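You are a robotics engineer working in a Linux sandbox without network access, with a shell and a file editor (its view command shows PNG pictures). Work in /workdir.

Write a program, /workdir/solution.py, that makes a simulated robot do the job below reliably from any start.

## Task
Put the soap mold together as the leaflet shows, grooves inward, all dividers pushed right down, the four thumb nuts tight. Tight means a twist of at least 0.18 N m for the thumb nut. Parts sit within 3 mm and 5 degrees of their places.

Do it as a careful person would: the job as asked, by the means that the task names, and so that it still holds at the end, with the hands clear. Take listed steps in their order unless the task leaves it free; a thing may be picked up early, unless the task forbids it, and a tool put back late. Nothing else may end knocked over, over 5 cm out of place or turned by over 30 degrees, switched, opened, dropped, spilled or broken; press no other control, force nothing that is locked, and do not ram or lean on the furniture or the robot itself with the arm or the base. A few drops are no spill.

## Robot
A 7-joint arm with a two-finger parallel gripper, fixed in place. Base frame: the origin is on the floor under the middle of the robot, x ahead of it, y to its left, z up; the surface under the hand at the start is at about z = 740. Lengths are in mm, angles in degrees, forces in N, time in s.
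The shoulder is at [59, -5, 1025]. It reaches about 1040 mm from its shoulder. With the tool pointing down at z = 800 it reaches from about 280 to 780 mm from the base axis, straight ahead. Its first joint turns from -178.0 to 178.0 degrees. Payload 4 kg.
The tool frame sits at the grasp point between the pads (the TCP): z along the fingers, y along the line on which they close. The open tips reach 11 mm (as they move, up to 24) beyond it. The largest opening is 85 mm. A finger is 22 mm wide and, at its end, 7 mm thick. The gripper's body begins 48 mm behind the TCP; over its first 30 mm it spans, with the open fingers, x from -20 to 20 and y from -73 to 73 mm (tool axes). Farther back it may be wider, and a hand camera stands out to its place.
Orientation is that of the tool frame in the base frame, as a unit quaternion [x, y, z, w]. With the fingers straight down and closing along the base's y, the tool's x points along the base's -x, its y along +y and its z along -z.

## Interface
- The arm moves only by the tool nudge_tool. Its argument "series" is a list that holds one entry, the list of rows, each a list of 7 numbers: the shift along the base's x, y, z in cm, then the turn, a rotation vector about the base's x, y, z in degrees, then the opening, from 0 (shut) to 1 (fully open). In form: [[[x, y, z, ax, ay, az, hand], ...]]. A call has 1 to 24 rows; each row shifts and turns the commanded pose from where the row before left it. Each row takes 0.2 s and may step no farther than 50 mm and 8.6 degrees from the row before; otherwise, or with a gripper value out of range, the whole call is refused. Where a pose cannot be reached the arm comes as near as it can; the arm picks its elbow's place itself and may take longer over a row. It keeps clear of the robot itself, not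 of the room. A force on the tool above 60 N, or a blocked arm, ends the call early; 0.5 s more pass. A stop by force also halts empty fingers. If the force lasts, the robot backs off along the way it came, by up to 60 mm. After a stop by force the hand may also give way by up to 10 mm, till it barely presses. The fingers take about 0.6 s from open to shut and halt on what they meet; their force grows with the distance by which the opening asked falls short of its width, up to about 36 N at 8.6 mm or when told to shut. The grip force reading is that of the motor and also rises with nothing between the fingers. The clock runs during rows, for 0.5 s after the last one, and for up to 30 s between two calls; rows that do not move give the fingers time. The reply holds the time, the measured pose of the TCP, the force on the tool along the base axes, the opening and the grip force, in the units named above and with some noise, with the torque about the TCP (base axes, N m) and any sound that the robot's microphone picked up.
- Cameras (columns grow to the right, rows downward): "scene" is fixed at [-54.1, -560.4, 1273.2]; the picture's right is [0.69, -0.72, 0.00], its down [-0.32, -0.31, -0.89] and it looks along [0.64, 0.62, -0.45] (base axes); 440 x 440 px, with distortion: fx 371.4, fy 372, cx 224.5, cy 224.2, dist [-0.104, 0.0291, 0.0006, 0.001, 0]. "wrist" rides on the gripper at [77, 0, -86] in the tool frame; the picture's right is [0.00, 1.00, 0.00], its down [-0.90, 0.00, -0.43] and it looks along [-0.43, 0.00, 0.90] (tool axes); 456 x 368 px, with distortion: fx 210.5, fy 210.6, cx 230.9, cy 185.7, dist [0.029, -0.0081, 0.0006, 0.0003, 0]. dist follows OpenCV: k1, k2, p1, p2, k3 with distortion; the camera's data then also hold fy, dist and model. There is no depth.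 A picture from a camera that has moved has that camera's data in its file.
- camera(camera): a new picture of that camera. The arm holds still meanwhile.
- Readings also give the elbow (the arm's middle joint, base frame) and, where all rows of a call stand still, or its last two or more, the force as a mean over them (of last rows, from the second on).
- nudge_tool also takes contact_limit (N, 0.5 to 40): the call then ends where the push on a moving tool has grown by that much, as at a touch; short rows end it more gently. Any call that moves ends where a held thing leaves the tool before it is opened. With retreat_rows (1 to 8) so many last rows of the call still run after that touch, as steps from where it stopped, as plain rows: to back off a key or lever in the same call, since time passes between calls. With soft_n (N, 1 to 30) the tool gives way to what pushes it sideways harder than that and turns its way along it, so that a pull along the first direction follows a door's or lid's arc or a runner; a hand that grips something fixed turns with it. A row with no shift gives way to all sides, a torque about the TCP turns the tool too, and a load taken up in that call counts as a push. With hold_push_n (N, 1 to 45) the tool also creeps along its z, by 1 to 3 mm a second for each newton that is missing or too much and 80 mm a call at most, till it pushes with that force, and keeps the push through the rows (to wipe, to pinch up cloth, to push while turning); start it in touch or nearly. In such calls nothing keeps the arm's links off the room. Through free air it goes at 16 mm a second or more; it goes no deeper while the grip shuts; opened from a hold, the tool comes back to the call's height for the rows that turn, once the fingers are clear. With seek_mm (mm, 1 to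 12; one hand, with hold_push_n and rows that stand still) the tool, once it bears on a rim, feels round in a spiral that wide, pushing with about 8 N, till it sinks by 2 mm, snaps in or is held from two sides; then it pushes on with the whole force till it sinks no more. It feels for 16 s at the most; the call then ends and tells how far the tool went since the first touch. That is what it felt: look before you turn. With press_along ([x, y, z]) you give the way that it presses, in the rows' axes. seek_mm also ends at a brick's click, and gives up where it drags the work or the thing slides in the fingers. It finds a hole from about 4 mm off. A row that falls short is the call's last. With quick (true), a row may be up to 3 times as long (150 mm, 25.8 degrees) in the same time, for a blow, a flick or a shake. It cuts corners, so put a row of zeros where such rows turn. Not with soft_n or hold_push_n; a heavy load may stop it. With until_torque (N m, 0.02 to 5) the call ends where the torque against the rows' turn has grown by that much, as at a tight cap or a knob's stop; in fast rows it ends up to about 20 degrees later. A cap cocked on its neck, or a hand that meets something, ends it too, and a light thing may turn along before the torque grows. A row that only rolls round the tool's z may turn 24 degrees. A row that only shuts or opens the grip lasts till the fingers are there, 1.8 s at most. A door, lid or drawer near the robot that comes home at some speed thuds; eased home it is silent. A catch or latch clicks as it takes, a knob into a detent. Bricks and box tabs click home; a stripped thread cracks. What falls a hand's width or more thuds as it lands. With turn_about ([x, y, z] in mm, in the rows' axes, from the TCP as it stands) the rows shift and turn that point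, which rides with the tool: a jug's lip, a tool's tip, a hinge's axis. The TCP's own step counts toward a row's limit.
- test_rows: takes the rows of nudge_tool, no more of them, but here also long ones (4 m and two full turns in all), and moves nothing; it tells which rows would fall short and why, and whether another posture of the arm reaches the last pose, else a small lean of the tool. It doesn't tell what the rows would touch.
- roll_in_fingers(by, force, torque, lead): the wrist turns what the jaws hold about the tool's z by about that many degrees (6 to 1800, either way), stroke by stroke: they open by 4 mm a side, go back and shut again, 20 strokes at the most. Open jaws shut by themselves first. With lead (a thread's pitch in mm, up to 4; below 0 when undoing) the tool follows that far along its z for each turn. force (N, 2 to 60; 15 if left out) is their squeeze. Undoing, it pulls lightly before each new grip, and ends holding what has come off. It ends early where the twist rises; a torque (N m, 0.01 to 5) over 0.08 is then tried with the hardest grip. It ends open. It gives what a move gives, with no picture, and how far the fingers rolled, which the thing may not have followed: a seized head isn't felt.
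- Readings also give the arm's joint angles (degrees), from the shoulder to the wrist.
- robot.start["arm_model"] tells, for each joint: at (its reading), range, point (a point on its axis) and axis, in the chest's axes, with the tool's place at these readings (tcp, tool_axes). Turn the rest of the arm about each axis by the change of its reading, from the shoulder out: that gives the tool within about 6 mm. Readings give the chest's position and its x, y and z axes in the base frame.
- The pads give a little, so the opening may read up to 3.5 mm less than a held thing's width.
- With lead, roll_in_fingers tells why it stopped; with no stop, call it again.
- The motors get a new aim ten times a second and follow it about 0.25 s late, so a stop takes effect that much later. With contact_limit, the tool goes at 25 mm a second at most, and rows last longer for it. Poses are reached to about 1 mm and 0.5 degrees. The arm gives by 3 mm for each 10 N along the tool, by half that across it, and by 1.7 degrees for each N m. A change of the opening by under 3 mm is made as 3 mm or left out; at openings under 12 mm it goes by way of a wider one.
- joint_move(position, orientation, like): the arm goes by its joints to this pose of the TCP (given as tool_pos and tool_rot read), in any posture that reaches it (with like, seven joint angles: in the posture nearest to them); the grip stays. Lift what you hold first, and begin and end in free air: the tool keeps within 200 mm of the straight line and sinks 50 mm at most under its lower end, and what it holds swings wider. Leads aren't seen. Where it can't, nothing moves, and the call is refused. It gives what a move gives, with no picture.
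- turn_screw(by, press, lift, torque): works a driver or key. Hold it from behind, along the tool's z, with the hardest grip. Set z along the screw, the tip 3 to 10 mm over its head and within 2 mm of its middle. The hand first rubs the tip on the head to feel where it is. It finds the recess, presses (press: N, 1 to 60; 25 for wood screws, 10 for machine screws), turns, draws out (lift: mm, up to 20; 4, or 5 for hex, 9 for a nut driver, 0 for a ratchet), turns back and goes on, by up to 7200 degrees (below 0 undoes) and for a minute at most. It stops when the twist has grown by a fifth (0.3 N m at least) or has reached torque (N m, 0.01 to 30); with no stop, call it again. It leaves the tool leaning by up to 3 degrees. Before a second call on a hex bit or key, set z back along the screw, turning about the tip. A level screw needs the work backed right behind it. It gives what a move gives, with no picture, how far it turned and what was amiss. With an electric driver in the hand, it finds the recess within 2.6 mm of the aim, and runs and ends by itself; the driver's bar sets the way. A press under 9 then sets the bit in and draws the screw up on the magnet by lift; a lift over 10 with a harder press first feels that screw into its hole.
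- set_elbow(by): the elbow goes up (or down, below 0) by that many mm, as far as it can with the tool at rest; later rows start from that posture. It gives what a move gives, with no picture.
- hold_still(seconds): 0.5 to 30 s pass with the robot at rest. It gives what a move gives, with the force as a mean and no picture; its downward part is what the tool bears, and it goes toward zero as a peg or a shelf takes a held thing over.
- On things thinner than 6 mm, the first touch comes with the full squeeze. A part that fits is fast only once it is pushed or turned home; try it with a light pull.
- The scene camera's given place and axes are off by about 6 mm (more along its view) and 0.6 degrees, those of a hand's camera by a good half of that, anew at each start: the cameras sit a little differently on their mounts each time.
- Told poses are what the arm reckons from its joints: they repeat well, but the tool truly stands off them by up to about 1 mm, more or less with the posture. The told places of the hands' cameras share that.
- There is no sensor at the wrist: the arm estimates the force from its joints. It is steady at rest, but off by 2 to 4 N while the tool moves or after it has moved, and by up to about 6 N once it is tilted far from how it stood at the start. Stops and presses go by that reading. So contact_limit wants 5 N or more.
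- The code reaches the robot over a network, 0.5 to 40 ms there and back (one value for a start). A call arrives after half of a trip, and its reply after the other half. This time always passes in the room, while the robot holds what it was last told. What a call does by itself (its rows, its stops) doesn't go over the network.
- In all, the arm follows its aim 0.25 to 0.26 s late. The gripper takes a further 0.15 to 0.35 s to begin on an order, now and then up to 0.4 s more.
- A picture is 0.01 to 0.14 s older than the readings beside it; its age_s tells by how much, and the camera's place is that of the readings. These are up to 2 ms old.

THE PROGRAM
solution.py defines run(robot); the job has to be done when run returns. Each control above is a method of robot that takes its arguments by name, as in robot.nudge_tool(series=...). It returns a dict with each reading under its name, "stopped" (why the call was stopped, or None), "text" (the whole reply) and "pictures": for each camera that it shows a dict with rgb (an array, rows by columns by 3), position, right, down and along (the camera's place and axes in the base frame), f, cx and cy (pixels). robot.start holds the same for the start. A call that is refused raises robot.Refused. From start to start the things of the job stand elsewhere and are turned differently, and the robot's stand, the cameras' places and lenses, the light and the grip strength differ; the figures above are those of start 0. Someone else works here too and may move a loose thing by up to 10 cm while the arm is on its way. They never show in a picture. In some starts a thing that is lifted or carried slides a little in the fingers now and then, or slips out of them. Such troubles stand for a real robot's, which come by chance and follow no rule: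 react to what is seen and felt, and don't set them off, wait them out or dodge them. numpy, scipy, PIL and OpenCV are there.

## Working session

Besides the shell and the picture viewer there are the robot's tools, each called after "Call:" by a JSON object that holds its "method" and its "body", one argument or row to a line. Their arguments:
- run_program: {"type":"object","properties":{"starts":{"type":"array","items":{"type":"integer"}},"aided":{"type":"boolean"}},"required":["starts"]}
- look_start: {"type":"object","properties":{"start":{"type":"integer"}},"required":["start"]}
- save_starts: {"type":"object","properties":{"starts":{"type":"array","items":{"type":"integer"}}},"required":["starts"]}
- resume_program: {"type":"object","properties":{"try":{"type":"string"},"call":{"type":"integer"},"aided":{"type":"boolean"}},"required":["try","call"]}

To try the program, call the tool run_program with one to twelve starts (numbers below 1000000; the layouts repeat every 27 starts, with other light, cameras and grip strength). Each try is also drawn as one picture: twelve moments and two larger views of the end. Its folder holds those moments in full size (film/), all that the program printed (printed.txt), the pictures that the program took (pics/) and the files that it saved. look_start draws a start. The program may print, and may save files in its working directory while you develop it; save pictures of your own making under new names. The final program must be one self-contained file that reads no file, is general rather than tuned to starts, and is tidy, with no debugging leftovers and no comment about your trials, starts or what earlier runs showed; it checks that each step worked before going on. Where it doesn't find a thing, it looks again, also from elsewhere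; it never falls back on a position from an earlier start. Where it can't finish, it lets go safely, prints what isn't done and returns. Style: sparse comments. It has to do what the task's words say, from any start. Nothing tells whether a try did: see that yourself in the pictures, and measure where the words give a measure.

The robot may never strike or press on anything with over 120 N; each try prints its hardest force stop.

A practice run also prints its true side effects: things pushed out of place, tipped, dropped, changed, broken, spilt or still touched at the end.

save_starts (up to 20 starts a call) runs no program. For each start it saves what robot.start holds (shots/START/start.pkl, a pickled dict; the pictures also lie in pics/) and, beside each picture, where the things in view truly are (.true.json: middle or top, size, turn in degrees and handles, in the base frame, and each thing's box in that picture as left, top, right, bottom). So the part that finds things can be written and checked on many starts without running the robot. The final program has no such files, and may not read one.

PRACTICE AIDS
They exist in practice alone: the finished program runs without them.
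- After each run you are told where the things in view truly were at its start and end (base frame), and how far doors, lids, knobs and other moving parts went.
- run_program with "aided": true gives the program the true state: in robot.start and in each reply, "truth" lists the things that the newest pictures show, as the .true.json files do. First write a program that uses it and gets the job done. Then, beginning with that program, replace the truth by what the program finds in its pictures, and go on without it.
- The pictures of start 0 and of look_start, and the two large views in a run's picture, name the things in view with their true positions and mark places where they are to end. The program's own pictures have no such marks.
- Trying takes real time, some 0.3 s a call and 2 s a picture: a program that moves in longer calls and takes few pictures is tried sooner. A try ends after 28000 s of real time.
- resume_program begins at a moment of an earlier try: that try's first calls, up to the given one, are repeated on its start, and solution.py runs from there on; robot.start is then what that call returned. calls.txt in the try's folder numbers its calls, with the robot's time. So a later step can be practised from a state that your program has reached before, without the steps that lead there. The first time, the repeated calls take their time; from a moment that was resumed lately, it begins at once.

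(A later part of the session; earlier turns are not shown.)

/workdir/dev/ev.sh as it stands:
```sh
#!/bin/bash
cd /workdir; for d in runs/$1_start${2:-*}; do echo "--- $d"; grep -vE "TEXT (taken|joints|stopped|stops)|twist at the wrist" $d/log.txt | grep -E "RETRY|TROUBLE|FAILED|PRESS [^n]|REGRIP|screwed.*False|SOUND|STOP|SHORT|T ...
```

Call:
{"method": "run_program", "body": {
  "starts": [502,503,508,512,513,514,515,516,517,518],
  "aided": true
}}

```text
start 502: the program ran to its end; ended at 1013 s after 644 calls; force stops 0; side effects: none; picture: runs/034_start502/film.png
truly, at the start (base frame, mm): mold base middle [700.0, 96.0, 793.0], turned -90.0 degrees; grooved side middle [665.0, 296.0, 771.0], turned 180.0 degrees; mold end middle [665.0, 406.0, 771.0], turned 180.0 degrees; long divider middle [665.0, -104.0, 771.0], turned 0.0 degrees; clamp batten middle [703.0, 528.0, 754.0], turned 111.0 degrees; grooved side middle [665.0, 351.0, 771.0], turned 0.0 degrees; mold end middle [665.0, 451.0, 771.0], turned 0.0 degrees; long divider middle [665.0, -142.0, 771.0], turned 0.0 degrees; clamp batten middle [721.0, -381.0, 752.0], turned -14.0 degrees; cross divider middle [665.0, -180.0, 771.0], turned 0.0 degrees; cross divider middle [665.0, -218.0, 771.0], turned 0.0 degrees; cross divider middle [665.0, -256.0, 771.0], turned 0.0 degrees; thumb nut middle [570.0, 250.0, 756.0], turned -170.0 degrees; thumb nut middle [567.0, 167.0, 756.0], turned -168.0 degrees; thumb nut middle [553.0, 49.0, 756.0], turned -8.0 degrees; thumb nut middle [485.0, -24.0, 750.0], turned -123.0 degrees
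truly, at the end (base frame, mm): mold base middle [633.0, 97.0, 793.0], turned -89.0 degrees; grooved side middle [540.0, 95.0, 789.0], turned -89.0 degrees; mold end middle [629.0, 212.0, 789.0], turned -179.0 degrees; long divider middle [659.0, 98.0, 789.0], turned 91.0 degrees; clamp batten middle [629.0, 226.0, 817.0], turned 91.0 degrees; grooved side middle [726.0, 99.0, 789.0], turned 91.0 degrees; mold end middle [634.0, -19.0, 789.0], turned 1.0 degrees; long divider middle [603.0, 97.0, 789.0], turned 91.0 degrees; clamp batten middle [634.0, -32.0, 817.0], turned 91.0 degrees; cross divider middle [631.0, 97.0, 790.0], turned 1.0 degrees; cross divider middle [630.0, 154.0, 789.0], turned 1.0 degrees; cross divider middle [632.0, 42.0, 789.0], turned 1.0 degrees; thumb nut middle [526.0, 416.0, 756.0], turned -170.0 degrees; thumb nut middle [525.0, 296.0, 756.0], turned -128.0 degrees; thumb nut middle [535.0, -194.0, 756.0], turned 32.0 degrees; thumb nut middle [485.0, -24.0, 749.0], turned -123.0 degrees
ok

start 503: the program ran to its end; ended at 879 s after 580 calls; force stops 0; side effects: none; picture: runs/034_start503/film.png
truly, at the start (base frame, mm): mold base middle [600.0, 146.0, 793.0], turned -90.0 degrees; grooved side middle [565.0, 346.0, 771.0], turned 180.0 degrees; mold end middle [565.0, 456.0, 771.0], turned 180.0 degrees; long divider middle [565.0, -54.0, 771.0], turned 0.0 degrees; clamp batten middle [498.0, 622.0, 745.0], turned -98.0 degrees; grooved side middle [565.0, 401.0, 771.0], turned 0.0 degrees; mold end middle [565.0, 501.0, 771.0], turned 0.0 degrees; long divider middle [565.0, -92.0, 771.0], turned 0.0 degrees; clamp batten middle [593.0, -329.0, 752.0], turned 147.0 degrees; cross divider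 middle [565.0, -130.0, 771.0], turned 0.0 degrees; cross divider middle [565.0, -168.0, 771.0], turned 0.0 degrees; cross divider middle [565.0, -206.0, 771.0], turned 0.0 degrees; thumb nut middle [418.0, 290.0, 756.0], turned -133.0 degrees; thumb nut middle [385.0, 184.0, 750.0], turned -116.0 degrees; thumb nut middle [414.0, 117.0, 756.0], turned -159.0 degrees; thumb nut middle [458.0, 47.0, 756.0], turned 35.0 degrees
truly, at the end (base frame, mm): mold base middle [599.0, 148.0, 793.0], turned -90.0 degrees; grooved side middle [506.0, 148.0, 789.0], turned -90.0 degrees; mold end middle [597.0, 264.0, 789.0], turned -180.0 degrees; long divider middle [626.0, 149.0, 789.0], turned 90.0 degrees; clamp batten middle [598.0, 278.0, 817.0], turned -90.0 degrees; grooved side middle [692.0, 149.0, 789.0], turned 90.0 degrees; mold end middle [599.0, 33.0, 789.0], turned 0.0 degrees; long divider middle [570.0, 149.0, 789.0], turned -90.0 degrees; clamp batten middle [593.0, -329.0, 752.0], turned 147.0 degrees; cross divider middle [598.0, 149.0, 789.0], turned 1.0 degrees; cross divider middle [597.0, 205.0, 789.0], turned 1.0 degrees; cross divider middle [598.0, 94.0, 789.0], turned 0.0 degrees; thumb nut middle [418.0, 290.0, 756.0], turned -133.0 degrees; thumb nut middle [385.0, 185.0, 749.0], turned -115.0 degrees; thumb nut middle [414.0, 117.0, 756.0], turned -159.0 degrees; thumb nut middle [458.0, 47.0, 756.0], turned 35.0 degrees
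ok

start 508: the program ran to its end; ended at 1843 s after 892 calls; force stops 0; side effects: none; picture: runs/034_start508/film.png
truly, at the start (base frame, mm): mold base middle [600.0, 96.0, 793.0], turned -90.0 degrees; grooved side middle [565.0, 296.0, 771.0], turned 180.0 degrees; mold end middle [565.0, 406.0, 771.0], turned 180.0 degrees; long divider middle [565.0, -104.0, 771.0], turned 0.0 degrees; clamp batten middle [624.0, 573.0, 750.0], turned 73.0 degrees; grooved side middle [565.0, 351.0, 771.0], turned 0.0 degrees; mold end middle [565.0, 451.0, 771.0], turned 0.0 degrees; long divider middle [565.0, -142.0, 771.0], turned 0.0 degrees; clamp batten middle [543.0, -402.0, 745.0], turned 102.0 degrees; cross divider middle [565.0, -180.0, 771.0], turned 0.0 degrees; cross divider middle [565.0, -218.0, 771.0], turned 0.0 degrees; cross divider middle [565.0, -256.0, 771.0], turned 0.0 degrees; thumb nut middle [379.0, 213.0, 753.0], turned -88.0 degrees; thumb nut middle [405.0, 107.0, 756.0], turned -30.0 degrees; thumb nut middle [462.0, 70.0, 756.0], turned 93.0 degrees; thumb nut middle [440.0, 12.0, 756.0], turned -89.0 degrees
truly, at the end (base frame, mm): mold base middle [600.0, 104.0, 793.0], turned -90.0 degrees; grooved side middle [507.0, 106.0, 789.0], turned -90.0 degrees; mold end middle [599.0, 220.0, 789.0], turned 180.0 degrees; long divider middle [626.0, 105.0, 789.0], turned 90.0 degrees; clamp batten middle [625.0, 573.0, 750.0], turned 73.0 degrees; grooved side middle [693.0, 104.0, 789.0], turned 90.0 degrees; mold end middle [598.0, -10.0, 789.0], turned 0.0 degrees; long divider middle [570.0, 105.0, 789.0], turned 90.0 degrees; clamp batten middle [543.0, -402.0, 745.0], turned 102.0 degrees; cross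 divider middle [598.0, 105.0, 789.0], turned 0.0 degrees; cross divider middle [573.0, -57.0, 768.0], turned 13.0 degrees; cross divider middle [566.0, -256.0, 771.0], turned 0.0 degrees; thumb nut middle [379.0, 213.0, 753.0], turned -88.0 degrees; thumb nut middle [406.0, 107.0, 756.0], turned -30.0 degrees; thumb nut middle [463.0, 70.0, 756.0], turned 93.0 degrees; thumb nut middle [441.0, 12.0, 756.0], turned -89.0 degrees
trouble the mold is not in sight

start 512: the program ran to its end; ended at 830 s after 521 calls; force stops 0; side effects: none; picture: runs/034_start512/film.png
truly, at the start (base frame, mm): mold base middle [661.0, 111.0, 793.0], turned -91.0 degrees; grooved side middle [628.0, 311.0, 771.0], turned 179.0 degrees; mold end middle [629.0, 421.0, 771.0], turned 179.0 degrees; long divider middle [624.0, -89.0, 771.0], turned -1.0 degrees; clamp batten middle [627.0, 573.0, 750.0], turned 79.0 degrees; grooved side middle [628.0, 366.0, 771.0], turned -1.0 degrees; mold end middle [629.0, 466.0, 771.0], turned -1.0 degrees; long divider middle [624.0, -127.0, 771.0], turned -1.0 degrees; clamp batten middle [567.0, -363.0, 745.0], turned -81.0 degrees; cross divider middle [623.0, -165.0, 771.0], turned -1.0 degrees; cross divider middle [623.0, -203.0, 771.0], turned -1.0 degrees; cross divider middle [623.0, -241.0, 771.0], turned -1.0 degrees; thumb nut middle [506.0, 239.0, 756.0], turned -88.0 degrees; thumb nut middle [507.0, 116.0, 756.0], turned -78.0 degrees; thumb nut middle [441.0, 77.0, 747.0], turned -63.0 degrees; thumb nut middle [483.0, -7.0, 756.0], turned -13.0 degrees
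truly, at the end (base frame, mm): mold base middle [628.0, 112.0, 793.0], turned -91.0 degrees; grooved side middle [535.0, 113.0, 789.0], turned -91.0 degrees; mold end middle [628.0, 227.0, 789.0], turned 179.0 degrees; long divider middle [654.0, 111.0, 789.0], turned 89.0 degrees; clamp batten middle [627.0, 574.0, 750.0], turned 80.0 degrees; grooved side middle [720.0, 110.0, 789.0], turned 89.0 degrees; mold end middle [625.0, -4.0, 789.0], turned -1.0 degrees; long divider middle [599.0, 112.0, 789.0], turned 89.0 degrees; clamp batten middle [567.0, -363.0, 745.0], turned -81.0 degrees; cross divider middle [626.0, 112.0, 789.0], turned -1.0 degrees; cross divider middle [623.0, -203.0, 771.0], turned -1.0 degrees; cross divider middle [623.0, -241.0, 771.0], turned -1.0 degrees; thumb nut middle [488.0, 303.0, 756.0], turned -88.0 degrees; thumb nut middle [494.0, -177.0, 756.0], turned -78.0 degrees; thumb nut middle [441.0, 77.0, 747.0], turned -63.0 degrees; thumb nut middle [483.0, -6.0, 756.0], turned -13.0 degrees
ok

start 513: the program ran to its end; ended at 1710 s after 684 calls; force stops 0; side effects: none; picture: runs/034_start513/film.png
truly, at the start (base frame, mm): mold base middle [652.0, 142.0, 793.0], turned -89.0 degrees; grooved side middle [614.0, 342.0, 771.0], turned -179.0 degrees; mold end middle [613.0, 452.0, 771.0], turned -179.0 degrees; long divider middle [619.0, -58.0, 771.0], turned 1.0 degrees; grooved side middle [614.0, 397.0, 771.0], turned 1.0 degrees; mold end middle [612.0, 497.0, 771.0], turned 1.0 degrees; long divider middle [620.0, -96.0, 771.0], turned 1.0 degrees; clamp batten middle [556.0, -312.0, 752.0], turned 110.0 degrees; cross divider middle [620.0, -134.0, 771.0], turned 1.0 degrees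; cross divider middle [621.0, -172.0, 771.0], turned 1.0 degrees; cross divider middle [621.0, -210.0, 771.0], turned 1.0 degrees; thumb nut middle [503.0, 223.0, 756.0], turned -165.0 degrees; thumb nut middle [517.0, 144.0, 756.0], turned -14.0 degrees; thumb nut middle [475.0, 88.0, 756.0], turned 73.0 degrees; thumb nut middle [493.0, 35.0, 756.0], turned -89.0 degrees; stock room door lever middle [547.0, -558.0, 1021.0], turned to -0.0 degrees (shut 0.0, open 40.0)
truly, at the end (base frame, mm): mold base middle [618.0, 142.0, 793.0], turned -88.0 degrees; grooved side middle [526.0, 138.0, 789.0], turned -88.0 degrees; mold end middle [614.0, 256.0, 789.0], turned -178.0 degrees; long divider middle [835.0, 271.0, 747.0], turned 75.0 degrees; clamp batten middle [678.0, 589.0, 753.0], turned -77.0 degrees; grooved side middle [711.0, 143.0, 789.0], turned 92.0 degrees; mold end middle [620.0, 25.0, 789.0], turned 2.0 degrees; long divider middle [620.0, -96.0, 771.0], turned 1.0 degrees; clamp batten middle [556.0, -312.0, 752.0], turned 110.0 degrees; cross divider middle [620.0, -134.0, 771.0], turned 1.0 degrees; cross divider middle [621.0, -172.0, 771.0], turned 1.0 degrees; cross divider middle [621.0, -210.0, 771.0], turned 1.0 degrees; thumb nut middle [474.0, 330.0, 756.0], turned -163.0 degrees; thumb nut middle [490.0, -150.0, 756.0], turned -14.0 degrees; thumb nut middle [475.0, 88.0, 756.0], turned 73.0 degrees; thumb nut middle [493.0, -221.0, 756.0], turned -78.0 degrees
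truly, parts that move: stock room door lever turns from 0 (shut) to 40 (open) degrees: -0 at the start, -0 to -0 on the way, -0 at the end
trouble the fingers did not get hold of the long divider

start 514: the program ran to its end; ended at 2403 s after 1495 calls; force stops 0; side effects: mould long1 is still touched; picture: runs/034_start514/film.png
truly, at the start (base frame, mm): mold base middle [550.0, 96.0, 793.0], turned -90.0 degrees; grooved side middle [515.0, 296.0, 771.0], turned 180.0 degrees; mold end middle [515.0, 406.0, 771.0], turned 180.0 degrees; long divider middle [515.0, -104.0, 771.0], turned 0.0 degrees; clamp batten middle [570.0, 547.0, 753.0], turned -64.0 degrees; grooved side middle [635.0, 338.0, 771.0], turned 3.0 degrees; mold end middle [515.0, 451.0, 771.0], turned 0.0 degrees; long divider middle [515.0, -142.0, 771.0], turned 0.0 degrees; clamp batten middle [462.0, -298.0, 754.0], turned -88.0 degrees; cross divider middle [515.0, -180.0, 771.0], turned 0.0 degrees; cross divider middle [515.0, -218.0, 771.0], turned 0.0 degrees; cross divider middle [515.0, -256.0, 771.0], turned 0.0 degrees; thumb nut middle [395.0, 173.0, 756.0], turned 83.0 degrees; thumb nut middle [328.0, 154.0, 747.0], turned 157.0 degrees; thumb nut middle [336.0, 88.0, 751.0], turned 168.0 degrees; thumb nut middle [368.0, 39.0, 756.0], turned -115.0 degrees
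truly, at the end (base frame, mm): mold base middle [554.0, 119.0, 793.0], turned -88.0 degrees; grooved side middle [462.0, 117.0, 789.0], turned -88.0 degrees; mold end middle [552.0, 235.0, 789.0], turned 2.0 degrees; long divider middle [509.0, 52.0, 958.0], turned 4.0 degrees; clamp batten middle [570.0, 551.0, 752.0], turned -65.0 degrees; grooved side middle [647.0, 122.0, 789.0], turned 92.0 degrees; mold end middle [557.0, 4.0, 789.0], turned 2.0 degrees; long divider middle [516.0, -141.0, 771.0], turned 0.0 degrees; clamp batten middle [463.0, -296.0, 754.0], turned -88.0 degrees; cross divider middle [516.0, -178.0, 771.0], turned 0.0 degrees; cross divider middle [516.0, -216.0, 771.0], turned 0.0 degrees; cross divider middle [516.0, -254.0, 771.0], turned 0.0 degrees; thumb nut middle [396.0, 175.0, 756.0], turned 84.0 degrees; thumb nut middle [328.0, 154.0, 747.0], turned 157.0 degrees; thumb nut middle [336.0, 89.0, 749.0], turned 169.0 degrees; thumb nut middle [369.0, 41.0, 756.0], turned -115.0 degrees
trouble the long divider does not go in

start 515: the program ran to its end; ended at 703 s after 420 calls; force stops 0; side effects: none; picture: runs/034_start515/film.png
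truly, at the start (base frame, mm): mold base middle [696.0, 92.0, 793.0], turned 91.0 degrees; grooved side middle [624.0, 299.0, 771.0], turned 180.0 degrees; mold end middle [625.0, 409.0, 771.0], turned 180.0 degrees; long divider middle [621.0, -101.0, 771.0], turned 0.0 degrees; grooved side middle [624.0, 354.0, 771.0], turned 0.0 degrees; mold end middle [625.0, 454.0, 771.0], turned 0.0 degrees; long divider middle [621.0, -139.0, 771.0], turned 0.0 degrees; clamp batten middle [689.0, -306.0, 754.0], turned -93.0 degrees; cross divider middle [621.0, -177.0, 771.0], turned 0.0 degrees; cross divider middle [621.0, -215.0, 771.0], turned 0.0 degrees; cross divider middle [620.0, -253.0, 771.0], turned 0.0 degrees; thumb nut middle [481.0, 246.0, 756.0], turned -127.0 degrees; thumb nut middle [471.0, 140.0, 756.0], turned -63.0 degrees; thumb nut middle [437.0, 84.0, 747.0], turned 28.0 degrees; thumb nut middle [497.0, -5.0, 756.0], turned -90.0 degrees; mold board middle [623.0, 99.0, 751.0], turned -90.0 degrees
truly, at the end (base frame, mm): mold base middle [638.0, 91.0, 793.0], turned 91.0 degrees; grooved side middle [545.0, 90.0, 789.0], turned -89.0 degrees; mold end middle [636.0, 206.0, 789.0], turned -179.0 degrees; long divider middle [666.0, 90.0, 789.0], turned 91.0 degrees; clamp batten middle [695.0, 522.0, 754.0], turned -84.0 degrees; grooved side middle [730.0, 92.0, 789.0], turned 91.0 degrees; mold end middle [640.0, -24.0, 789.0], turned 1.0 degrees; long divider middle [610.0, 90.0, 789.0], turned -89.0 degrees; clamp batten middle [689.0, -306.0, 754.0], turned -93.0 degrees; cross divider middle [621.0, -177.0, 771.0], turned 0.0 degrees; cross divider middle [621.0, -215.0, 771.0], turned 0.0 degrees; cross divider middle [620.0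, -253.0, 771.0], turned 0.0 degrees; thumb nut middle [481.0, 246.0, 756.0], turned -127.0 degrees; thumb nut middle [471.0, 140.0, 756.0], turned -63.0 degrees; thumb nut middle [437.0, 84.0, 747.0], turned 28.0 degrees; thumb nut middle [497.0, -5.0, 756.0], turned -90.0 degrees
truly, parts that move: stock room door lever turns from 0 (shut) to 40 (open) degrees: -0 at the start, -0 to -0 on the way, -0 at the end
ok

start 516: the program ran to its end; ended at 1055 s after 643 calls; force stops 0; side effects: none; picture: runs/034_start516/film.png
truly, at the start (base frame, mm): mold base middle [655.0, 132.0, 793.0], turned -92.0 degrees; grooved side middle [626.0, 333.0, 771.0], turned 178.0 degrees; mold end middle [629.0, 443.0, 771.0], turned 178.0 degrees; long divider middle [614.0, -67.0, 771.0], turned -2.0 degrees; clamp batten middle [611.0, 621.0, 745.0], turned -90.0 degrees; grooved side middle [627.0, 388.0, 771.0], turned -2.0 degrees; mold end middle [630.0, 488.0, 771.0], turned -2.0 degrees; long divider middle [613.0, -105.0, 771.0], turned -2.0 degrees; clamp batten middle [607.0, -279.0, 754.0], turned -92.0 degrees; cross divider middle [611.0, -143.0, 771.0], turned -2.0 degrees; cross divider middle [610.0, -181.0, 771.0], turned -2.0 degrees; cross divider middle [609.0, -219.0, 771.0], turned -2.0 degrees; thumb nut middle [528.0, 254.0, 756.0], turned -175.0 degrees; thumb nut middle [463.0, 205.0, 756.0], turned 62.0 degrees; thumb nut middle [474.0, 147.0, 756.0], turned -97.0 degrees; thumb nut middle [492.0, 32.0, 756.0], turned -92.0 degrees
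truly, at the end (base frame, mm): mold base middle [617.0, 134.0, 793.0], turned -91.0 degrees; grooved side middle [524.0, 137.0, 789.0], turned -91.0 degrees; mold end middle [620.0, 250.0, 789.0], turned 179.0 degrees; long divider middle [644.0, 134.0, 789.0], turned 88.0 degrees; clamp batten middle [611.0, 621.0, 745.0], turned -90.0 degrees; grooved side middle [710.0, 132.0, 789.0], turned 89.0 degrees; mold end middle [613.0, 19.0, 789.0], turned -1.0 degrees; long divider middle [588.0, 136.0, 789.0], turned 88.0 degrees; clamp batten middle [607.0, -279.0, 754.0], turned -92.0 degrees; cross divider middle [617.0, 135.0, 789.0], turned -2.0 degrees; cross divider middle [614.0, 80.0, 789.0], turned -2.0 degrees; cross divider middle [619.0, 191.0, 789.0], turned -1.0 degrees; thumb nut middle [485.0, 327.0, 756.0], turned -176.0 degrees; thumb nut middle [463.0, 205.0, 756.0], turned 62.0 degrees; thumb nut middle [474.0, 147.0, 756.0], turned -97.0 degrees; thumb nut middle [480.0, -153.0, 756.0], turned -93.0 degrees
ok

start 517: the program ran to its end; ended at 974 s after 574 calls; force stops 0; side effects: none; picture: runs/034_start517/film.png
truly, at the start (base frame, mm): mold base middle [551.0, 180.0, 793.0], turned 95.0 degrees; grooved side middle [515.0, 396.0, 771.0], turned 180.0 degrees; mold end middle [515.0, 506.0, 771.0], turned 180.0 degrees; long divider middle [515.0, -4.0, 771.0], turned 0.0 degrees; clamp batten middle [506.0, 666.0, 745.0], turned 89.0 degrees; grooved side middle [515.0, 451.0, 771.0], turned 0.0 degrees; mold end middle [515.0, 551.0, 771.0], turned 0.0 degrees; long divider middle [515.0, -42.0, 771.0], turned 0.0 degrees; clamp batten middle [549.0, -285.0, 745.0], turned 87.0 degrees; cross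 divider middle [515.0, -80.0, 771.0], turned 0.0 degrees; cross divider middle [515.0, -118.0, 771.0], turned 0.0 degrees; cross divider middle [515.0, -156.0, 771.0], turned 0.0 degrees; thumb nut middle [401.0, 331.0, 756.0], turned 28.0 degrees; thumb nut middle [390.0, 231.0, 756.0], turned -90.0 degrees; thumb nut middle [338.0, 161.0, 752.0], turned 173.0 degrees; thumb nut middle [374.0, 111.0, 756.0], turned 88.0 degrees
truly, at the end (base frame, mm): mold base middle [551.0, 181.0, 793.0], turned 95.0 degrees; grooved side middle [459.0, 174.0, 789.0], turned -85.0 degrees; mold end middle [541.0, 297.0, 789.0], turned -175.0 degrees; long divider middle [577.0, 185.0, 789.0], turned 95.0 degrees; clamp batten middle [506.0, 666.0, 745.0], turned 89.0 degrees; grooved side middle [644.0, 189.0, 789.0], turned 95.0 degrees; mold end middle [559.0, 67.0, 789.0], turned 5.0 degrees; long divider middle [522.0, 180.0, 789.0], turned 95.0 degrees; clamp batten middle [549.0, -285.0, 745.0], turned 87.0 degrees; cross divider middle [549.0, 182.0, 789.0], turned 5.0 degrees; cross divider middle [545.0, 238.0, 790.0], turned 5.0 degrees; cross divider middle [554.0, 126.0, 789.0], turned 5.0 degrees; thumb nut middle [401.0, 331.0, 756.0], turned 28.0 degrees; thumb nut middle [390.0, 231.0, 756.0], turned -90.0 degrees; thumb nut middle [337.0, 161.0, 752.0], turned 173.0 degrees; thumb nut middle [374.0, 111.0, 756.0], turned 88.0 degrees
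ok

start 518: the program ran to its end; ended at 1070 s after 590 calls; force stops 0; side effects: none; picture: runs/034_start518/film.png
truly, at the start (base frame, mm): mold base middle [600.0, 96.0, 793.0], turned -90.0 degrees; grooved side middle [565.0, 296.0, 771.0], turned 180.0 degrees; mold end middle [565.0, 406.0, 771.0], turned 180.0 degrees; long divider middle [565.0, -104.0, 771.0], turned 0.0 degrees; clamp batten middle [587.0, 569.0, 750.0], turned 80.0 degrees; grooved side middle [642.0, 348.0, 771.0], turned 5.0 degrees; mold end middle [565.0, 451.0, 771.0], turned 0.0 degrees; long divider middle [565.0, -142.0, 771.0], turned 0.0 degrees; clamp batten middle [496.0, -333.0, 754.0], turned -84.0 degrees; cross divider middle [565.0, -180.0, 771.0], turned 0.0 degrees; cross divider middle [565.0, -218.0, 771.0], turned 0.0 degrees; cross divider middle [565.0, -256.0, 771.0], turned 0.0 degrees; thumb nut middle [438.0, 250.0, 756.0], turned -143.0 degrees; thumb nut middle [379.0, 178.0, 747.0], turned -30.0 degrees; thumb nut middle [386.0, 52.0, 752.0], turned -116.0 degrees; thumb nut middle [385.0, 1.0, 750.0], turned 166.0 degrees
truly, at the end (base frame, mm): mold base middle [602.0, 96.0, 793.0], turned -90.0 degrees; grooved side middle [509.0, 96.0, 789.0], turned -90.0 degrees; mold end middle [602.0, 212.0, 789.0], turned -180.0 degrees; long divider middle [631.0, 96.0, 789.0], turned 91.0 degrees; clamp batten middle [588.0, 570.0, 749.0], turned 80.0 degrees; grooved side middle [695.0, 97.0, 789.0], turned 90.0 degrees; mold end middle [604.0, -19.0, 789.0], turned 0.0 degrees; long divider middle [575.0, 96.0, 789.0], turned -89.0 degrees; clamp batten middle [496.0, -333.0, 754.0], turned -84.0 degrees; cross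 divider middle [602.0, 96.0, 789.0], turned 0.0 degrees; cross divider middle [565.0, -218.0, 771.0], turned 0.0 degrees; cross divider middle [565.0, -256.0, 771.0], turned 0.0 degrees; thumb nut middle [438.0, 250.0, 756.0], turned -143.0 degrees; thumb nut middle [379.0, 178.0, 747.0], turned -30.0 degrees; thumb nut middle [385.0, 52.0, 751.0], turned -115.0 degrees; thumb nut middle [385.0, 1.0, 749.0], turned 166.0 degrees
ok
```

```bash
cd /workdir; N=60 W=150 dev/ev.sh 034 514; grep -E "grooves" runs/034_start514/log.txt
```

```text
--- runs/034_start514
 64 READY side [514.8 296. 748.9] yaw 179.98 rp [-0. 0.] sup 0.87/313 | true d [-0.2 -0. 0.4] yaw 180 tilt 0 (array([ 35. , -0. , 35.6 , 43.55, -174.6
 233 TEXT heard: thud
 233 INJECT end 5 9
 233 RETRY injected 
 247 DROPPED [549. 198.88 877.79] end [539.3 269. 751.1] yaw -179.83 rp [-1.1 0.7] sup 0.71/586 | true d [-0.9 0.6 2.6] yaw -180 tilt 0
 345 PRESS end [0.58 0.68]
 418 INJECT long divider 11 16
 418 RETRY injected 
 431 DROPPED [636.48 88.83 878.44] long divider [609.2 41.9 814. ] yaw 66.26 rp [90.4 0.4] sup 0.72/610 | true d [ 0.8 -0.2 -0.2] yaw 66 tilt 90
 464 READY long divider [608.2 42.5 815. ] yaw 66.48 rp [90.3 -0.1] sup 0.85/288 | true d [-0.1 0.5 0.9] yaw 66 tilt 90 (array([31. , 20.82, 22.39, 89
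 491 READY long divider [457.9 39.2 814.8] yaw 0.81 rp [90.2 -0. ] sup 0.67/368 | true d [0.2 1.7 0.7] yaw 1 tilt 90 (array([-50. , 17.96, 40.34, 156.
 599 FAILED 'centre': [642.0, 96.0, 879.0], 'yaw': -90.0, 'tilt': 1, 'foot_top_z': [855.0, 903.0]} mine [642.21 96.18 879.32]
 661 FAILED 'centre': [642.0, 94.0, 878.0], 'yaw': -90.0, 'tilt': 12, 'foot_top_z': [833.0, 923.0]} mine [642.38 94.91 878.36]
 717 FAILED 'centre': [642.0, 99.0, 878.0], 'yaw': -90.0, 'tilt': 1, 'foot_top_z': [855.0, 902.0]} mine [642.05 98.67 878.34]
 775 FAILED 'centre': [644.0, 93.0, 878.0], 'yaw': -89.0, 'tilt': 12, 'foot_top_z': [832.0, 923.0]} mine [643.55 94.1 877.69]
 790 RETRY the long divider does not go in 
 876 FAILED 'centre': [642.0, 105.0, 879.0], 'yaw': -89.0, 'tilt': 0, 'foot_top_z': [856.0, 902.0]} mine [642.36 104.71 878.58]
 934 FAILED 'centre': [643.0, 100.0, 878.0], 'yaw': -90.0, 'tilt': 12, 'foot_top_z': [834.0, 923.0]} mine [643.18 101.04 878.29]
1002 FAILED 'centre': [644.0, 106.0, 879.0], 'yaw': -89.0, 'tilt': 0, 'foot_top_z': [856.0, 902.0]} mine [643.96 105.42 878.49]
1061 FAILED 'centre': [643.0, 102.0, 879.0], 'yaw': -90.0, 'tilt': 12, 'foot_top_z': [833.0, 925.0]} mine [642.9 103.04 878.63]
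1078 RETRY the long divider does not go in 
1166 FAILED 'centre': [643.0, 110.0, 879.0], 'yaw': -89.0, 'tilt': 0, 'foot_top_z': [856.0, 901.0]} mine [642.93 109.89 878.47]
1226 FAILED 'centre': [645.0, 107.0, 879.0], 'yaw': -89.0, 'tilt': 12, 'foot_top_z': [834.0, 924.0]} mine [644.73 108.39 878.9 ]
1285 FAILED 'centre': [644.0, 113.0, 879.0], 'yaw': -89.0, 'tilt': 0, 'foot_top_z': [856.0, 902.0]} mine [644.43 111.58 878.83]
1337 FAILED 'centre': [645.0, 110.0, 879.0], 'yaw': -89.0, 'tilt': 0, 'foot_top_z': [856.0, 902.0]} mine [645.54 110.58 878.44]
1345 RETRY the long divider does not go in 
1447 FAILED 'centre': [644.0, 113.0, 878.0], 'yaw': 91.0, 'tilt': 0, 'foot_top_z': [855.0, 901.0]} mine [643.64 112.89 878.15]
1486 FAILED 'centre': [644.0, 116.0, 878.0], 'yaw': 91.0, 'tilt': 0, 'foot_top_z': [855.0, 901.0]} mine [643.67 115.87 878.3 ]
1548 FAILED 'centre': [645.0, 114.0, 878.0], 'yaw': 91.0, 'tilt': 12, 'foot_top_z': [832.0, 924.0]} mine [644.77 114.29 877.77]
1617 FAILED 'centre': [646.0, 119.0, 879.0], 'yaw': 92.0, 'tilt': 1, 'foot_top_z': [856.0, 903.0]} mine [645.92 118.13 879.01]
1624 RETRY the long divider does not go in 
1711 FAILED 'centre': [647.0, 118.0, 879.0], 'yaw': -88.0, 'tilt': 0, 'foot_top_z': [855.0, 902.0]} mine [646.99 117.83 878.14]
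1767 FAILED 'centre': [646.0, 113.0, 879.0], 'yaw': -88.0, 'tilt': 12, 'foot_top_z': [835.0, 924.0]} mine [646.11 114.34 879.17]
1807 FAILED 'centre': [646.0, 121.0, 879.0], 'yaw': -88.0, 'tilt': 11, 'foot_top_z': [835.0, 924.0]} mine [646.05 119.58 878.76]
1864 FAILED 'centre': [646.0, 115.0, 880.0], 'yaw': -88.0, 'tilt': 5, 'foot_top_z': [847.0, 912.0]} mine [646.65 116.32 879.83]
1872 RETRY the long divider does not go in 
1974 FAILED 'centre': [646.0, 119.0, 879.0], 'yaw': 91.0, 'tilt': 0, 'foot_top_z': [856.0, 902.0]} mine [645.85 119.06 878.5 ]
2012 FAILED 'centre': [645.0, 122.0, 878.0], 'yaw': 92.0, 'tilt': 0, 'foot_top_z': [855.0, 901.0]} mine [645.31 121.2 878.07]
2054 FAILED 'centre': [647.0, 116.0, 879.0], 'yaw': 91.0, 'tilt': 12, 'foot_top_z': [834.0, 923.0]} mine [646.73 117.27 878.96]
2106 FAILED 'centre': [647.0, 115.0, 878.0], 'yaw': 92.0, 'tilt': 12, 'foot_top_z': [833.0, 924.0]} mine [646.72 117.08 878.09]
2113 RETRY the long divider does not go in 
2227 FAILED 'centre': [646.0, 118.0, 878.0], 'yaw': -88.0, 'tilt': 0, 'foot_top_z': [856.0, 901.0]} mine [645.71 118.01 878.76]
2285 FAILED 'centre': [647.0, 115.0, 879.0], 'yaw': -88.0, 'tilt': 12, 'foot_top_z': [834.0, 925.0]} mine [646.84 117.95 879.12]
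2343 FAILED 'centre': [647.0, 119.0, 878.0], 'yaw': -88.0, 'tilt': 1, 'foot_top_z': [855.0, 902.0]} mine [647.26 118.86 878.36]
2395 FAILED 'centre': [646.0, 116.0, 879.0], 'yaw': -89.0, 'tilt': 1, 'foot_top_z': [855.0, 903.0]} mine [646.12 118.14 878.88]
2402 RETRY the long divider does not go in 
2402 TROUBLE the long divider does not go in
 147    grooves 0.96 0.76
 214    grooves 0.93 0.80
 345    grooves 0.46 0.77
 350    grooves 0.64 0.67
 399    grooves 0.92 0.63
```

```bash
cd /workdir && N=40 W=150 dev/ev.sh 034 508;  N=40 W=150 dev/ev.sh 034 513
```

```text
--- runs/034_start508
 135 PRESS side [-0.38 -0.38]
 264 INJECT end 13 15
 264 RETRY injected 
 279 DROPPED [600.86 -6.86 878.86] end [586.5 3.8 792.7] yaw -0.23 rp [ 0.5 17. ] sup 0.90/535 | true d [ 0. -0.4 1.2] yaw 0 tilt 17
 541 TEXT heard: thud
 541 INJECT cross divider 5 13
 541 RETRY injected 
 554 DROPPED [587.96 14.05 878.76] cross divider [581. -94.1 765.7] yaw 12.93 rp [-85.7 -0.5] sup 0.87/457 | true d [-0.1 -1.2 -0.6] yaw 13 tilt 86
 581 READY cross divider [580.9 -93.5 766.3] yaw 12.89 rp [-86.8 -0.8] sup 0.85/225 | true d [-0.2 -0.6 -0.4] yaw 13 tilt 86 None False
 594 PUSH cross divider [580.9 -93.5 766.3] yaw 12.89 rp [-86.8 -0.8] sup 0.85/225 | true d [-0.2 -0.6 -0.4] yaw 13 tilt 86 [29.24 6.69 0. ] [481.25 -
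 613 READY cross divider [580.6 -93.5 766.1] yaw 12.86 rp [-86.3 -0.7] sup 0.85/222 | true d [-0.5 -0.6 -0.5] yaw 13 tilt 86 None False
 626 PUSH cross divider [580.6 -93.5 766.1] yaw 12.86 rp [-86.3 -0.7] sup 0.85/222 | true d [-0.5 -0.6 -0.5] yaw 13 tilt 86 [-6.68 29.25 0. ] [ 584.12
 672 READY cross divider [575.8 -78.7 765.9] yaw 12.67 rp [-85.5 -1. ] sup 0.82/222 | true d [-0.1 0.2 -0.4] yaw 13 tilt 85 None False
 684 PUSH cross divider [575.8 -78.7 765.9] yaw 12.67 rp [-85.5 -1. ] sup 0.82/222 | true d [-0.1 0.2 -0.4] yaw 13 tilt 85 [29.27 6.58 0. ] [476.19 -7
 702 READY cross divider [575.7 -78.7 765.6] yaw 12.61 rp [-85.5 -0.9] sup 0.82/230 | true d [-0.2 0.2 -0.6] yaw 13 tilt 85 None False
 713 PUSH cross divider [575.7 -78.7 765.6] yaw 12.61 rp [-85.5 -0.9] sup 0.82/230 | true d [-0.2 0.2 -0.6] yaw 13 tilt 85 [43.91 9.83 0. ] [476.05 -7
 732 READY cross divider [576.1 -78.6 766.2] yaw 12.64 rp [-86.1 -1. ] sup 0.83/228 | true d [-0.9 0.3 -0.3] yaw 13 tilt 85 None False
 743 PUSH cross divider [576.1 -78.6 766.2] yaw 12.64 rp [-86.1 -1. ] sup 0.83/228 | true d [-0.9 0.3 -0.3] yaw 13 tilt 85 [43.91 9.85 0. ] [476.41 -7
 761 READY cross divider [576.1 -78.6 766.2] yaw 12.70 rp [-86.4 -1.2] sup 0.83/226 | true d [-0.9 0.3 -0.4] yaw 13 tilt 85 None False
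 790 PUSH cross divider [576.1 -78.6 766.2] yaw 12.70 rp [-86.4 -1.2] sup 0.83/226 | true d [-0.9 0.3 -0.4] yaw 13 tilt 85 [29.27 6.6 0. ] [476.47 -78
 804 RETRY the cross divider cannot be taken 
 815 READY cross divider [576.5 -78.8 766.1] yaw 12.48 rp [-86. -1.] sup 0.84/223 | true d [-0.3 0.1 -0.4] yaw 13 tilt 85 None False
 826 PUSH cross divider [576.5 -78.8 766.1] yaw 12.48 rp [-86. -1.] sup 0.84/223 | true d [-0.3 0.1 -0.4] yaw 13 tilt 85 [43.94 9.72 0. ] [476.9 -77.8
 844 READY cross divider [576.5 -78.7 766.8] yaw 12.56 rp [-87.8 -1.1] sup 0.77/301 | true d [-0.4 0.2 -0.3] yaw 13 tilt 85 None False
 874 PUSH cross divider [576.5 -78.7 766.8] yaw 12.56 rp [-87.8 -1.1] sup 0.77/301 | true d [-0.4 0.2 -0.3] yaw 13 tilt 85 [43.92 9.78 0. ] [476.9 -77
 892 READY cross divider [576.7 -78.7 766. ] yaw 12.55 rp [-85.9 -1. ] sup 0.82/227 | true d [-0.2 0.2 -0.4] yaw 13 tilt 85 None False
 902 PUSH cross divider [576.7 -78.7 766. ] yaw 12.55 rp [-85.9 -1. ] sup 0.82/227 | true d [-0.2 0.2 -0.4] yaw 13 tilt 85 [29.28 6.52 0. ] [477.01 -7
 921 READY cross divider [576.9 -78.7 765.9] yaw 12.54 rp [-85.6 -1. ] sup 0.85/223 | true d [-0. 0.2 -0.4] yaw 13 tilt 85 None False
 932 PUSH cross divider [576.9 -78.7 765.9] yaw 12.54 rp [-85.6 -1. ] sup 0.85/223 | true d [-0. 0.2 -0.4] yaw 13 tilt 85 [43.93 9.77 0. ] [477.22 -77
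 950 READY cross divider [576.7 -78.5 765.9] yaw 12.58 rp [-85.8 -1.1] sup 0.84/226 | true d [-0.2 0.4 -0.5] yaw 13 tilt 85 None False
 961 PUSH cross divider [576.7 -78.5 765.9] yaw 12.58 rp [-85.8 -1.1] sup 0.84/226 | true d [-0.2 0.4 -0.5] yaw 13 tilt 85 [29.28 6.54 0. ] [477.03 -7
 980 READY cross divider [576.8 -78.8 766.3] yaw 12.49 rp [-86.2 -1. ] sup 0.84/222 | true d [-0.1 0.1 -0.2] yaw 13 tilt 85 None False
 991 PUSH cross divider [576.8 -78.8 766.3] yaw 12.49 rp [-86.2 -1. ] sup 0.84/222 | true d [-0.1 0.1 -0.2] yaw 13 tilt 85 [43.94 9.73 0. ] [477.14 -7
1004 RETRY the cross divider cannot be taken 
1056 READY cross divider [576.6 -78.7 765.9] yaw 12.52 rp [-86.1 -1.1] sup 0.83/229 | true d [-0.3 0.3 -0.5] yaw 13 tilt 85 None False
1067 PUSH cross divider [576.6 -78.7 765.9] yaw 12.52 rp [-86.1 -1.1] sup 0.83/229 | true d [-0.3 0.3 -0.5] yaw 13 tilt 85 [29.29 6.5 0. ] [476.96 -77
1085 READY cross divider [576.6 -78.4 766. ] yaw 12.57 rp [-85.9 -1. ] sup 0.84/223 | true d [-0.3 0.5 -0.4] yaw 13 tilt 85 None False
1096 PUSH cross divider [576.6 -78.4 766. ] yaw 12.57 rp [-85.9 -1. ] sup 0.84/223 | true d [-0.3 0.5 -0.4] yaw 13 tilt 85 [43.92 9.79 0. ] [476.98 -7
1115 READY cross divider [576.8 -78.5 766.1] yaw 12.62 rp [-86. -1.1] sup 0.83/226 | true d [-0.1 0.4 -0.4] yaw 13 tilt 85 None False
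1126 PUSH cross divider [576.8 -78.5 766.1] yaw 12.62 rp [-86. -1.1] sup 0.83/226 | true d [-0.1 0.4 -0.4] yaw 13 tilt 85 [43.91 9.83 0. ] [477.16 -77
--- runs/034_start513
 124 READY nut [502.8 223.1 749.1] yaw 0.00 rp [0. 0.] sup 0.99/89 | true d [-0.2 0.1 0.6] yaw -165 tilt 0 (array([ -0. , 0. , 25.53, 180. , 0. , 0. ]
 147 READY nut [516.7 143.7 749.2] yaw 0.00 rp [0. 0.] sup 0.97/89 | true d [-0.3 -0.3 0.7] yaw -14 tilt 0 (array([ -0. , 0. , 25.53, 180. , 0. , 0. ]
 169 READY nut [493.3 35.2 749.1] yaw 0.00 rp [0. 0.] sup 0.92/82 | true d [0.3 0.2 0.6] yaw -89 tilt 0 (array([ -0. , 0. , 25.53, 180. , 0. , 0. ]), 
 172 RETRY the nut is not where it was 
 187 READY nut [490. -32.1 749.1] yaw -15.00 rp [0. 0.] sup 0.95/87 | true d [ 0. -0.1 0.6] yaw -95 tilt 0 (array([ -0. , 0. , 25.53, 180. , 0. , 0. ]
 403 TEXT heard: thud
 403 INJECT long divider 14 16
 403 RETRY injected 
 416 DROPPED [708.03 142.13 878.25] long divider [775.8 145.2 750.4] yaw 91.29 rp [-89.3 -0.1] sup 0.96/479 | true d [ 0.3 -0.3 -0.3] yaw 91 tilt 90
 449 READY long divider [775.6 144.8 750.8] yaw 91.25 rp [-89.2 -0.2] sup 0.87/226 | true d [ 0.1 -0.6 0.2] yaw 91 tilt 90 None False
 458 PUSH long divider [775.6 144.8 750.8] yaw 91.25 rp [-89.2 -0.2] sup 0.87/226 | true d [ 0.1 -0.6 0.2] yaw 91 tilt 90 [ -2.5 114.97 0. ] [755.9 15
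 478 READY long divider [774.9 249.4 747.5] yaw 91.09 rp [-95.1 -0.2] sup 0.69/332 | true d [ 1.5 4. -5.5] yaw 91 tilt 90 None False
 478 RETRY the long divider lies where the fingers cannot get at it 
 511 READY long divider [774.9 249.1 747.5] yaw 90.88 rp [-95.8 0.2] sup 0.70/319 | true d [ 1.5 3.8 -5.8] yaw 91 tilt 90 None False
 511 RETRY the long divider lies where the fingers cannot get at it 
 593 READY long divider [773.4 245.3 750.7] yaw 91.12 rp [-89.1 -0.2] sup 0.88/223 | true d [-0.1 -0.1 -0. ] yaw 91 tilt 90 None False
 602 PUSH long divider [773.4 245.3 750.7] yaw 91.12 rp [-89.1 -0.2] sup 0.88/223 | true d [-0.1 -0.1 -0. ] yaw 91 tilt 90 [-1.75 89.98 0. ] [753.39 1
 623 READY long divider [770.2 325.1 750. ] yaw 91.51 rp [-88.6 -0.2] sup 0.83/257 | true d [ 0.7 -0.5 -0.5] yaw 91 tilt 90 None False
 654 PUSH long divider [770.2 325.1 750. ] yaw 91.51 rp [-88.6 -0.2] sup 0.83/257 | true d [ 0.7 -0.5 -0.5] yaw 91 tilt 90 [-29.99 -0.79 0. ] [ 770.24
 672 READY long divider [772. 328.5 750.7] yaw 111.34 rp [-89.4 -0.1] sup 0.83/265 | true d [ 0.1 -0.7 -0. ] yaw 111 tilt 90 None False
 704 PUSH long divider [772. 328.5 750.7] yaw 111.34 rp [-89.4 -0.1] sup 0.83/265 | true d [ 0.1 -0.7 -0. ] yaw 111 tilt 90 [ 32.75 -83.83 0. ] [ 696.
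 724 READY long divider [801.3 253.1 750.5] yaw 110.82 rp [-89.1 -0.1] sup 0.83/269 | true d [ 0.3 0.1 -0.2] yaw 111 tilt 90 None False
 757 PUSH long divider [801.3 253.1 750.5] yaw 110.82 rp [-89.1 -0.1] sup 0.83/269 | true d [ 0.3 0.1 -0.2] yaw 111 tilt 90 [-31.99 84.12 0. ] [ 818.3
 777 READY long divider [773.6 324.7 749.8] yaw 110.15 rp [-88.3 0.1] sup 0.87/257 | true d [ 0.5 -0.1 -0.6] yaw 110 tilt 90 None False
 794 PUSH long divider [773.6 324.7 749.8] yaw 110.15 rp [-88.3 0.1] sup 0.87/257 | true d [ 0.5 -0.1 -0.6] yaw 110 tilt 90 [ 31. -84.49 0. ] [ 700.25
 813 READY long divider [802. 249.4 750.7] yaw 110.35 rp [-89.2 -0.1] sup 0.84/269 | true d [ 0.9 -0.4 -0. ] yaw 110 tilt 90 None False
 845 PUSH long divider [802. 249.4 750.7] yaw 110.35 rp [-89.2 -0.1] sup 0.84/269 | true d [ 0.9 -0.4 -0. ] yaw 110 tilt 90 [-40. 107.82 0. ] [ 817.99
 863 RETRY the long divider cannot be taken 
 873 READY long divider [771.8 331.3 750.6] yaw 109.90 rp [-89. -0.1] sup 0.85/257 | true d [ 0.6 -0.4 -0. ] yaw 110 tilt 90 None False
 890 PUSH long divider [771.8 331.3 750.6] yaw 109.90 rp [-89. -0.1] sup 0.85/257 | true d [ 0.6 -0.4 -0. ] yaw 110 tilt 90 [ 22.12 -61.12 0. ] [ 698.
 908 READY long divider [795.2 282.6 750.8] yaw 112.64 rp [-89.2 -0.1] sup 0.87/267 | true d [ 0.5 -0.1 0.1] yaw 113 tilt 90 None False
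 941 PUSH long divider [795.2 282.6 750.8] yaw 112.64 rp [-89.2 -0.1] sup 0.87/267 | true d [ 0.5 -0.1 0.1] yaw 113 tilt 90 [-44.26 106.14 0. ] [ 816.
 960 READY long divider [764.2 359.3 750.5] yaw 111.45 rp [-89.5 -0.1] sup 0.83/261 | true d [ 0.3 0. -0.3] yaw 111 tilt 90 None False
 992 PUSH long divider [764.2 359.3 750.5] yaw 111.45 rp [-89.5 -0.1] sup 0.83/261 | true d [ 0.3 0. -0.3] yaw 111 tilt 90 [107.04 42.05 0. ] [ 665.52
1010 READY long divider [764.2 359.1 750.1] yaw 111.37 rp [-89.3 -0. ] sup 0.88/344 | true d [ 0.3 -0.1 -0.6] yaw 111 tilt 90 None False
1043 PUSH long divider [764.2 359.1 750.1] yaw 111.37 rp [-89.3 -0. ] sup 0.88/344 | true d [ 0.3 -0.1 -0.6] yaw 111 tilt 90 [-41.91 -16.4 0. ] [ 771.
1061 READY long divider [749.7 350.8 750.6] yaw 102.98 rp [-89.7 -0.2] sup 0.86/319 | true d [ 0.8 -0.2 -0.3] yaw 103 tilt 90 None False
1094 PUSH long divider [749.7 350.8 750.6] yaw 102.98 rp [-89.7 -0.2] sup 0.86/319 | true d [ 0.8 -0.2 -0.3] yaw 103 tilt 90 [ 25.84 -112.06 0. ] [ 69
1114 READY long divider [784.7 253.9 750.8] yaw 108.07 rp [-89.3 -0.1] sup 0.81/241 | true d [ 0.3 -0.1 0.1] yaw 108 tilt 90 None False
1142 PUSH long divider [784.7 253.9 750.8] yaw 108.07 rp [-89.3 -0.1] sup 0.81/241 | true d [ 0.3 -0.1 0.1] yaw 108 tilt 90 [-27.92 85.56 0. ] [ 795.4
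```

```bash
cd /workdir && awk '$1>=214 && $1<=352' runs/034_start514/log.txt | grep -vE "feel|TEXT" | cut -c1-170; grep -h grooves runs/0{24,31,33,34}_*/log.txt | awk '{printf "%.2f\n", $3-$4}' | sort -n | head -30 | tr '\n' ' '
```

```text
 214       view 31 call 131
 214   track mold [549.3  96.3 749.1] yaw -89.55 rp [ 0. -0.] sup 0.79/1340 | true d [-0.8  0.3  0.1] yaw -90 tilt 0 moved [-0.07 -0.72  0.15  0.04 -0.03  0.23]
 214    base base [548.9  96.3 749. ] yaw -89.66 rp [-0.  0.] sup 0.79/388 | true d [-1.1  0.3  0. ] yaw -90 tilt 0
 214    high -0.2/0.95 -0.7/0.93
 214    grooves 0.93 0.80
 214 === seat 2 end call 131 [-22.2, 18.7, -33.4, 130.2, 54.9, 15.1, -56.5]
 218       view 32 call 133
 219       view 33 call 135
 219   near end [514.4 405.9 752. ] yaw -179.78 rp [-0.3 -0.2] sup 0.67/315 | true d [-0.5 -0.2  3.5] yaw 180 tilt 0 1.0
 219     cand end [512.8 405.9 751.9] yaw -179.75 rp [-0.2 -0.4] sup 0.65/317 | true d [-2.  -0.1  3.4] yaw 180 tilt 0
 219     cand end [546.2 406.1 752. ] yaw 0.28 rp [0.3 0.5] sup 0.49/276 | true d [31.3 -0.   3.5] yaw 180 tilt 0
 219   slid end [514.4 405.9 752. ] yaw -179.78 rp [-0.3 -0.2] sup 0.67/315 | true d [-0.5 -0.2  3.5] yaw 180 tilt 0
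 219   level end [514.3 406.1 749.1] yaw -179.89 rp [-0. -0.] sup 0.88/315 | true d [-0.7  0.1  0.6] yaw 180 tilt 0 0.3
 219   plan [  0.     0.    35.95   0.     0.   180.  ] 26.0
 224       view 34 call 137
 224   above end [515.3 406.3 749.8] yaw 179.88 rp [-0.  -0.1] sup 0.96/95 | true d [0.4 0.3 1.3] yaw 180 tilt 0
 224   found end [514.6 406.3 749.1] yaw 179.99 rp [-0. -0.] sup 0.91/413 | true d [-0.4  0.3  0.6] yaw 180 tilt 0
 229   gripped [514.8 405.8 785.7] err [ 0.17 -0.47  0.66] [-0.13  0.22  0.01] F [2.3, 0.8, 0.8] [0.0, 0.15, -0.16] w 9.9 28.4 
 233 INJECT end 5 9
 233 RETRY injected 
 233 === seat 2 end call 142 [-2.8, 44.8, -47.4, 79.3, 33.6, 70.6, -46.9]
 238       view 35 call 146
 240       view 36 call 148
 240   track mold [550.4  96.4 749.2] yaw -89.63 rp [ 0.1 -0. ] sup 0.80/1350 | true d [0.3 0.4 0.2] yaw -90 tilt 0 moved [-0.12  1.45  0.17  0.06 -0.02  0.03]
 240    base base [550.4  96.3 749. ] yaw -89.71 rp [-0. -0.] sup 0.86/462 | true d [ 0.4  0.3 -0. ] yaw -90 tilt 0
 240    high 0.7/0.95 0.2/0.92
 242       view 37 call 150
 244       view 38 call 152
 245       view 39 call 154
 247       view 40 call 156
 247     cand end [539.3 269.1 750.9] yaw -179.84 rp [-1.   0.7] sup 0.71/585 | true d [-1.   0.7  2.4] yaw -180 tilt 0
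 247     cand end [566.9 269.1 751.7] yaw 0.24 rp [ 1.2 -0.6] sup 0.50/530 | true d [26.7  0.6  3.2] yaw -180 tilt 0
 247     cand end [510.1 268.8 751. ] yaw 0.12 rp [ 1.1 -0.7] sup 0.44/479 | true d [-30.2   0.3   2.5] yaw -180 tilt 0
 247     fallen end [539.3 269.  751.1] yaw -179.83 rp [-1.1  0.7] sup 0.71/586 | true d [-0.9  0.6  2.6] yaw -180 tilt 0 0.71
 247   DROPPED [549.   198.88 877.79] end [539.3 269.  751.1] yaw -179.83 rp [-1.1  0.7] sup 0.71/586 | true d [-0.9  0.6  2.6] yaw -180 tilt 0
 278       view 41 call 158
 280       view 42 call 160
 280   near end [540.3 267.3 754.4] yaw 0.28 rp [-0.  -0.2] sup 0.68/316 | true d [ 0.3 -0.7  5.9] yaw -180 tilt 0 1.0
 280     cand end [540.3 267.  752.9] yaw 0.22 rp [-0.6 -0.1] sup 0.66/313 | true d [ 0.3 -0.7  4.4] yaw -180 tilt 0
 280     cand end [661.4 153.5 748.5] yaw 90.24 rp [0.1 0.3] sup 1.00/24 | true d [ 121.4 -114.4   -0.1] yaw -180 tilt 0
 280     cand end [571.4 270.  743.2] yaw 0.03 rp [-0.  -1.2] sup 0.50/279 | true d [30.9  2.  -5.3] yaw -180 tilt 0
 280     cand end [510.7 267.  753.1] yaw 0.11 rp [-0.4  0. ] sup 0.45/321 | true d [-29.3  -0.9   4.6] yaw -180 tilt 0
 280   slid end [540.3 267.3 754.4] yaw 0.28 rp [-0.  -0.2] sup 0.68/316 | true d [ 0.3 -0.7  5.9] yaw -180 tilt 0
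 280   level end [539.5 267.7 749.2] yaw 0.27 rp [0.1 0.1] sup 0.81/332 | true d [-0.5 -0.4  0.7] yaw -180 tilt 0 4
 280   plan [  0.     0.    47.95   0.     0.   180.  ] 26.0
 288       view 43 call 163
 288   above end [539.9 268.1 749.9] yaw 0.29 rp [ 0.1 -0.1] sup 0.78/107 | true d [-0.1  0.   1.4] yaw -180 tilt 0
 288   found end [539.8 268.1 748.9] yaw 0.26 rp [ 0.1 -0.1] sup 0.80/440 | true d [-0.2  0.   0.4] yaw -180 tilt 0
 292   gripped [539.7 267.2 796.8] err [-0.01 -0.77 -0.01] [0.11 0.01 0.08] F [1.1, -0.8, -0.4] [0.13, 0.1, 0.01] w 9.9 28.6 
 300       view 44 call 170
 300    true {'name': 'mold end', 'centre': [549.0, 198.0, 878.0], 'size': [173.0, 10.0, 45.0], 'yaw': 1.0, 'tilt': 0, 'foot_top_z': [856.0, 901.0]} mine [549.33 198.2  8
 300   stayed mold [550.4  95.3 749. ] yaw -89.95 rp [-0.  0.] sup 0.81/197 | true d [ 0.4 -0.7 -0. ] yaw -90 tilt 0 moved [ 0.93  0.02  0.01 -0.02  0.01 -0.25]
 305    settle [-0.12 -0.79  0.62 -0.11  0.01 -0.19] slid -0.6 F [-0.2 -1.4  9.8]
 316     step 33.0 rock 0 lag [-0.48 -0.12] F [ 0.8 -0.8 -1.1]
 321     sink (0, 0) level 0.3 lag [0. 0.] F [0.5 0.  1. ]
 322     press level 0.2 lag [ 9.73 10.07] F [-5.9 -2.1 18.2]
 329       view 45 call 191
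 332       view 46 call 193
 332   track mold [550.5  96.3 749.2] yaw -89.71 rp [-0.   0.1] sup 0.72/1575 | true d [0.5 0.2 0.2] yaw -90 tilt 0 moved [-0.01  0.16  0.26 -0.02  0.07 -0.01]
 332    base base [550.2  96.1 749. ] yaw -89.77 rp [-0.  0.] sup 0.86/354 | true d [0.2 0.1 0. ] yaw -90 tilt 0
 332    high -0.1/0.96 -0.6/0.92 -0.0/0.46
 345   PRESS end [0.58 0.68]
 345    grooves 0.46 0.77
 348       view 47 call 203
 350       view 48 call 205
 350    grooves 0.64 0.67
 350 === seat 3 end call 205 [-20.8, 19.4, -21.4, 131.3, 47.6, 8.3, -44.4]
-0.31 -0.07 -0.05 -0.03 0.00 0.02 0.05 0.05 0.05 0.06 0.06 0.06 0.06 0.06 0.07 0.07 0.07 0.07 0.07 0.07 0.07 0.08 0.08 0.08 0.09 0.09 0.09 0.09 0.09 0.09 
```

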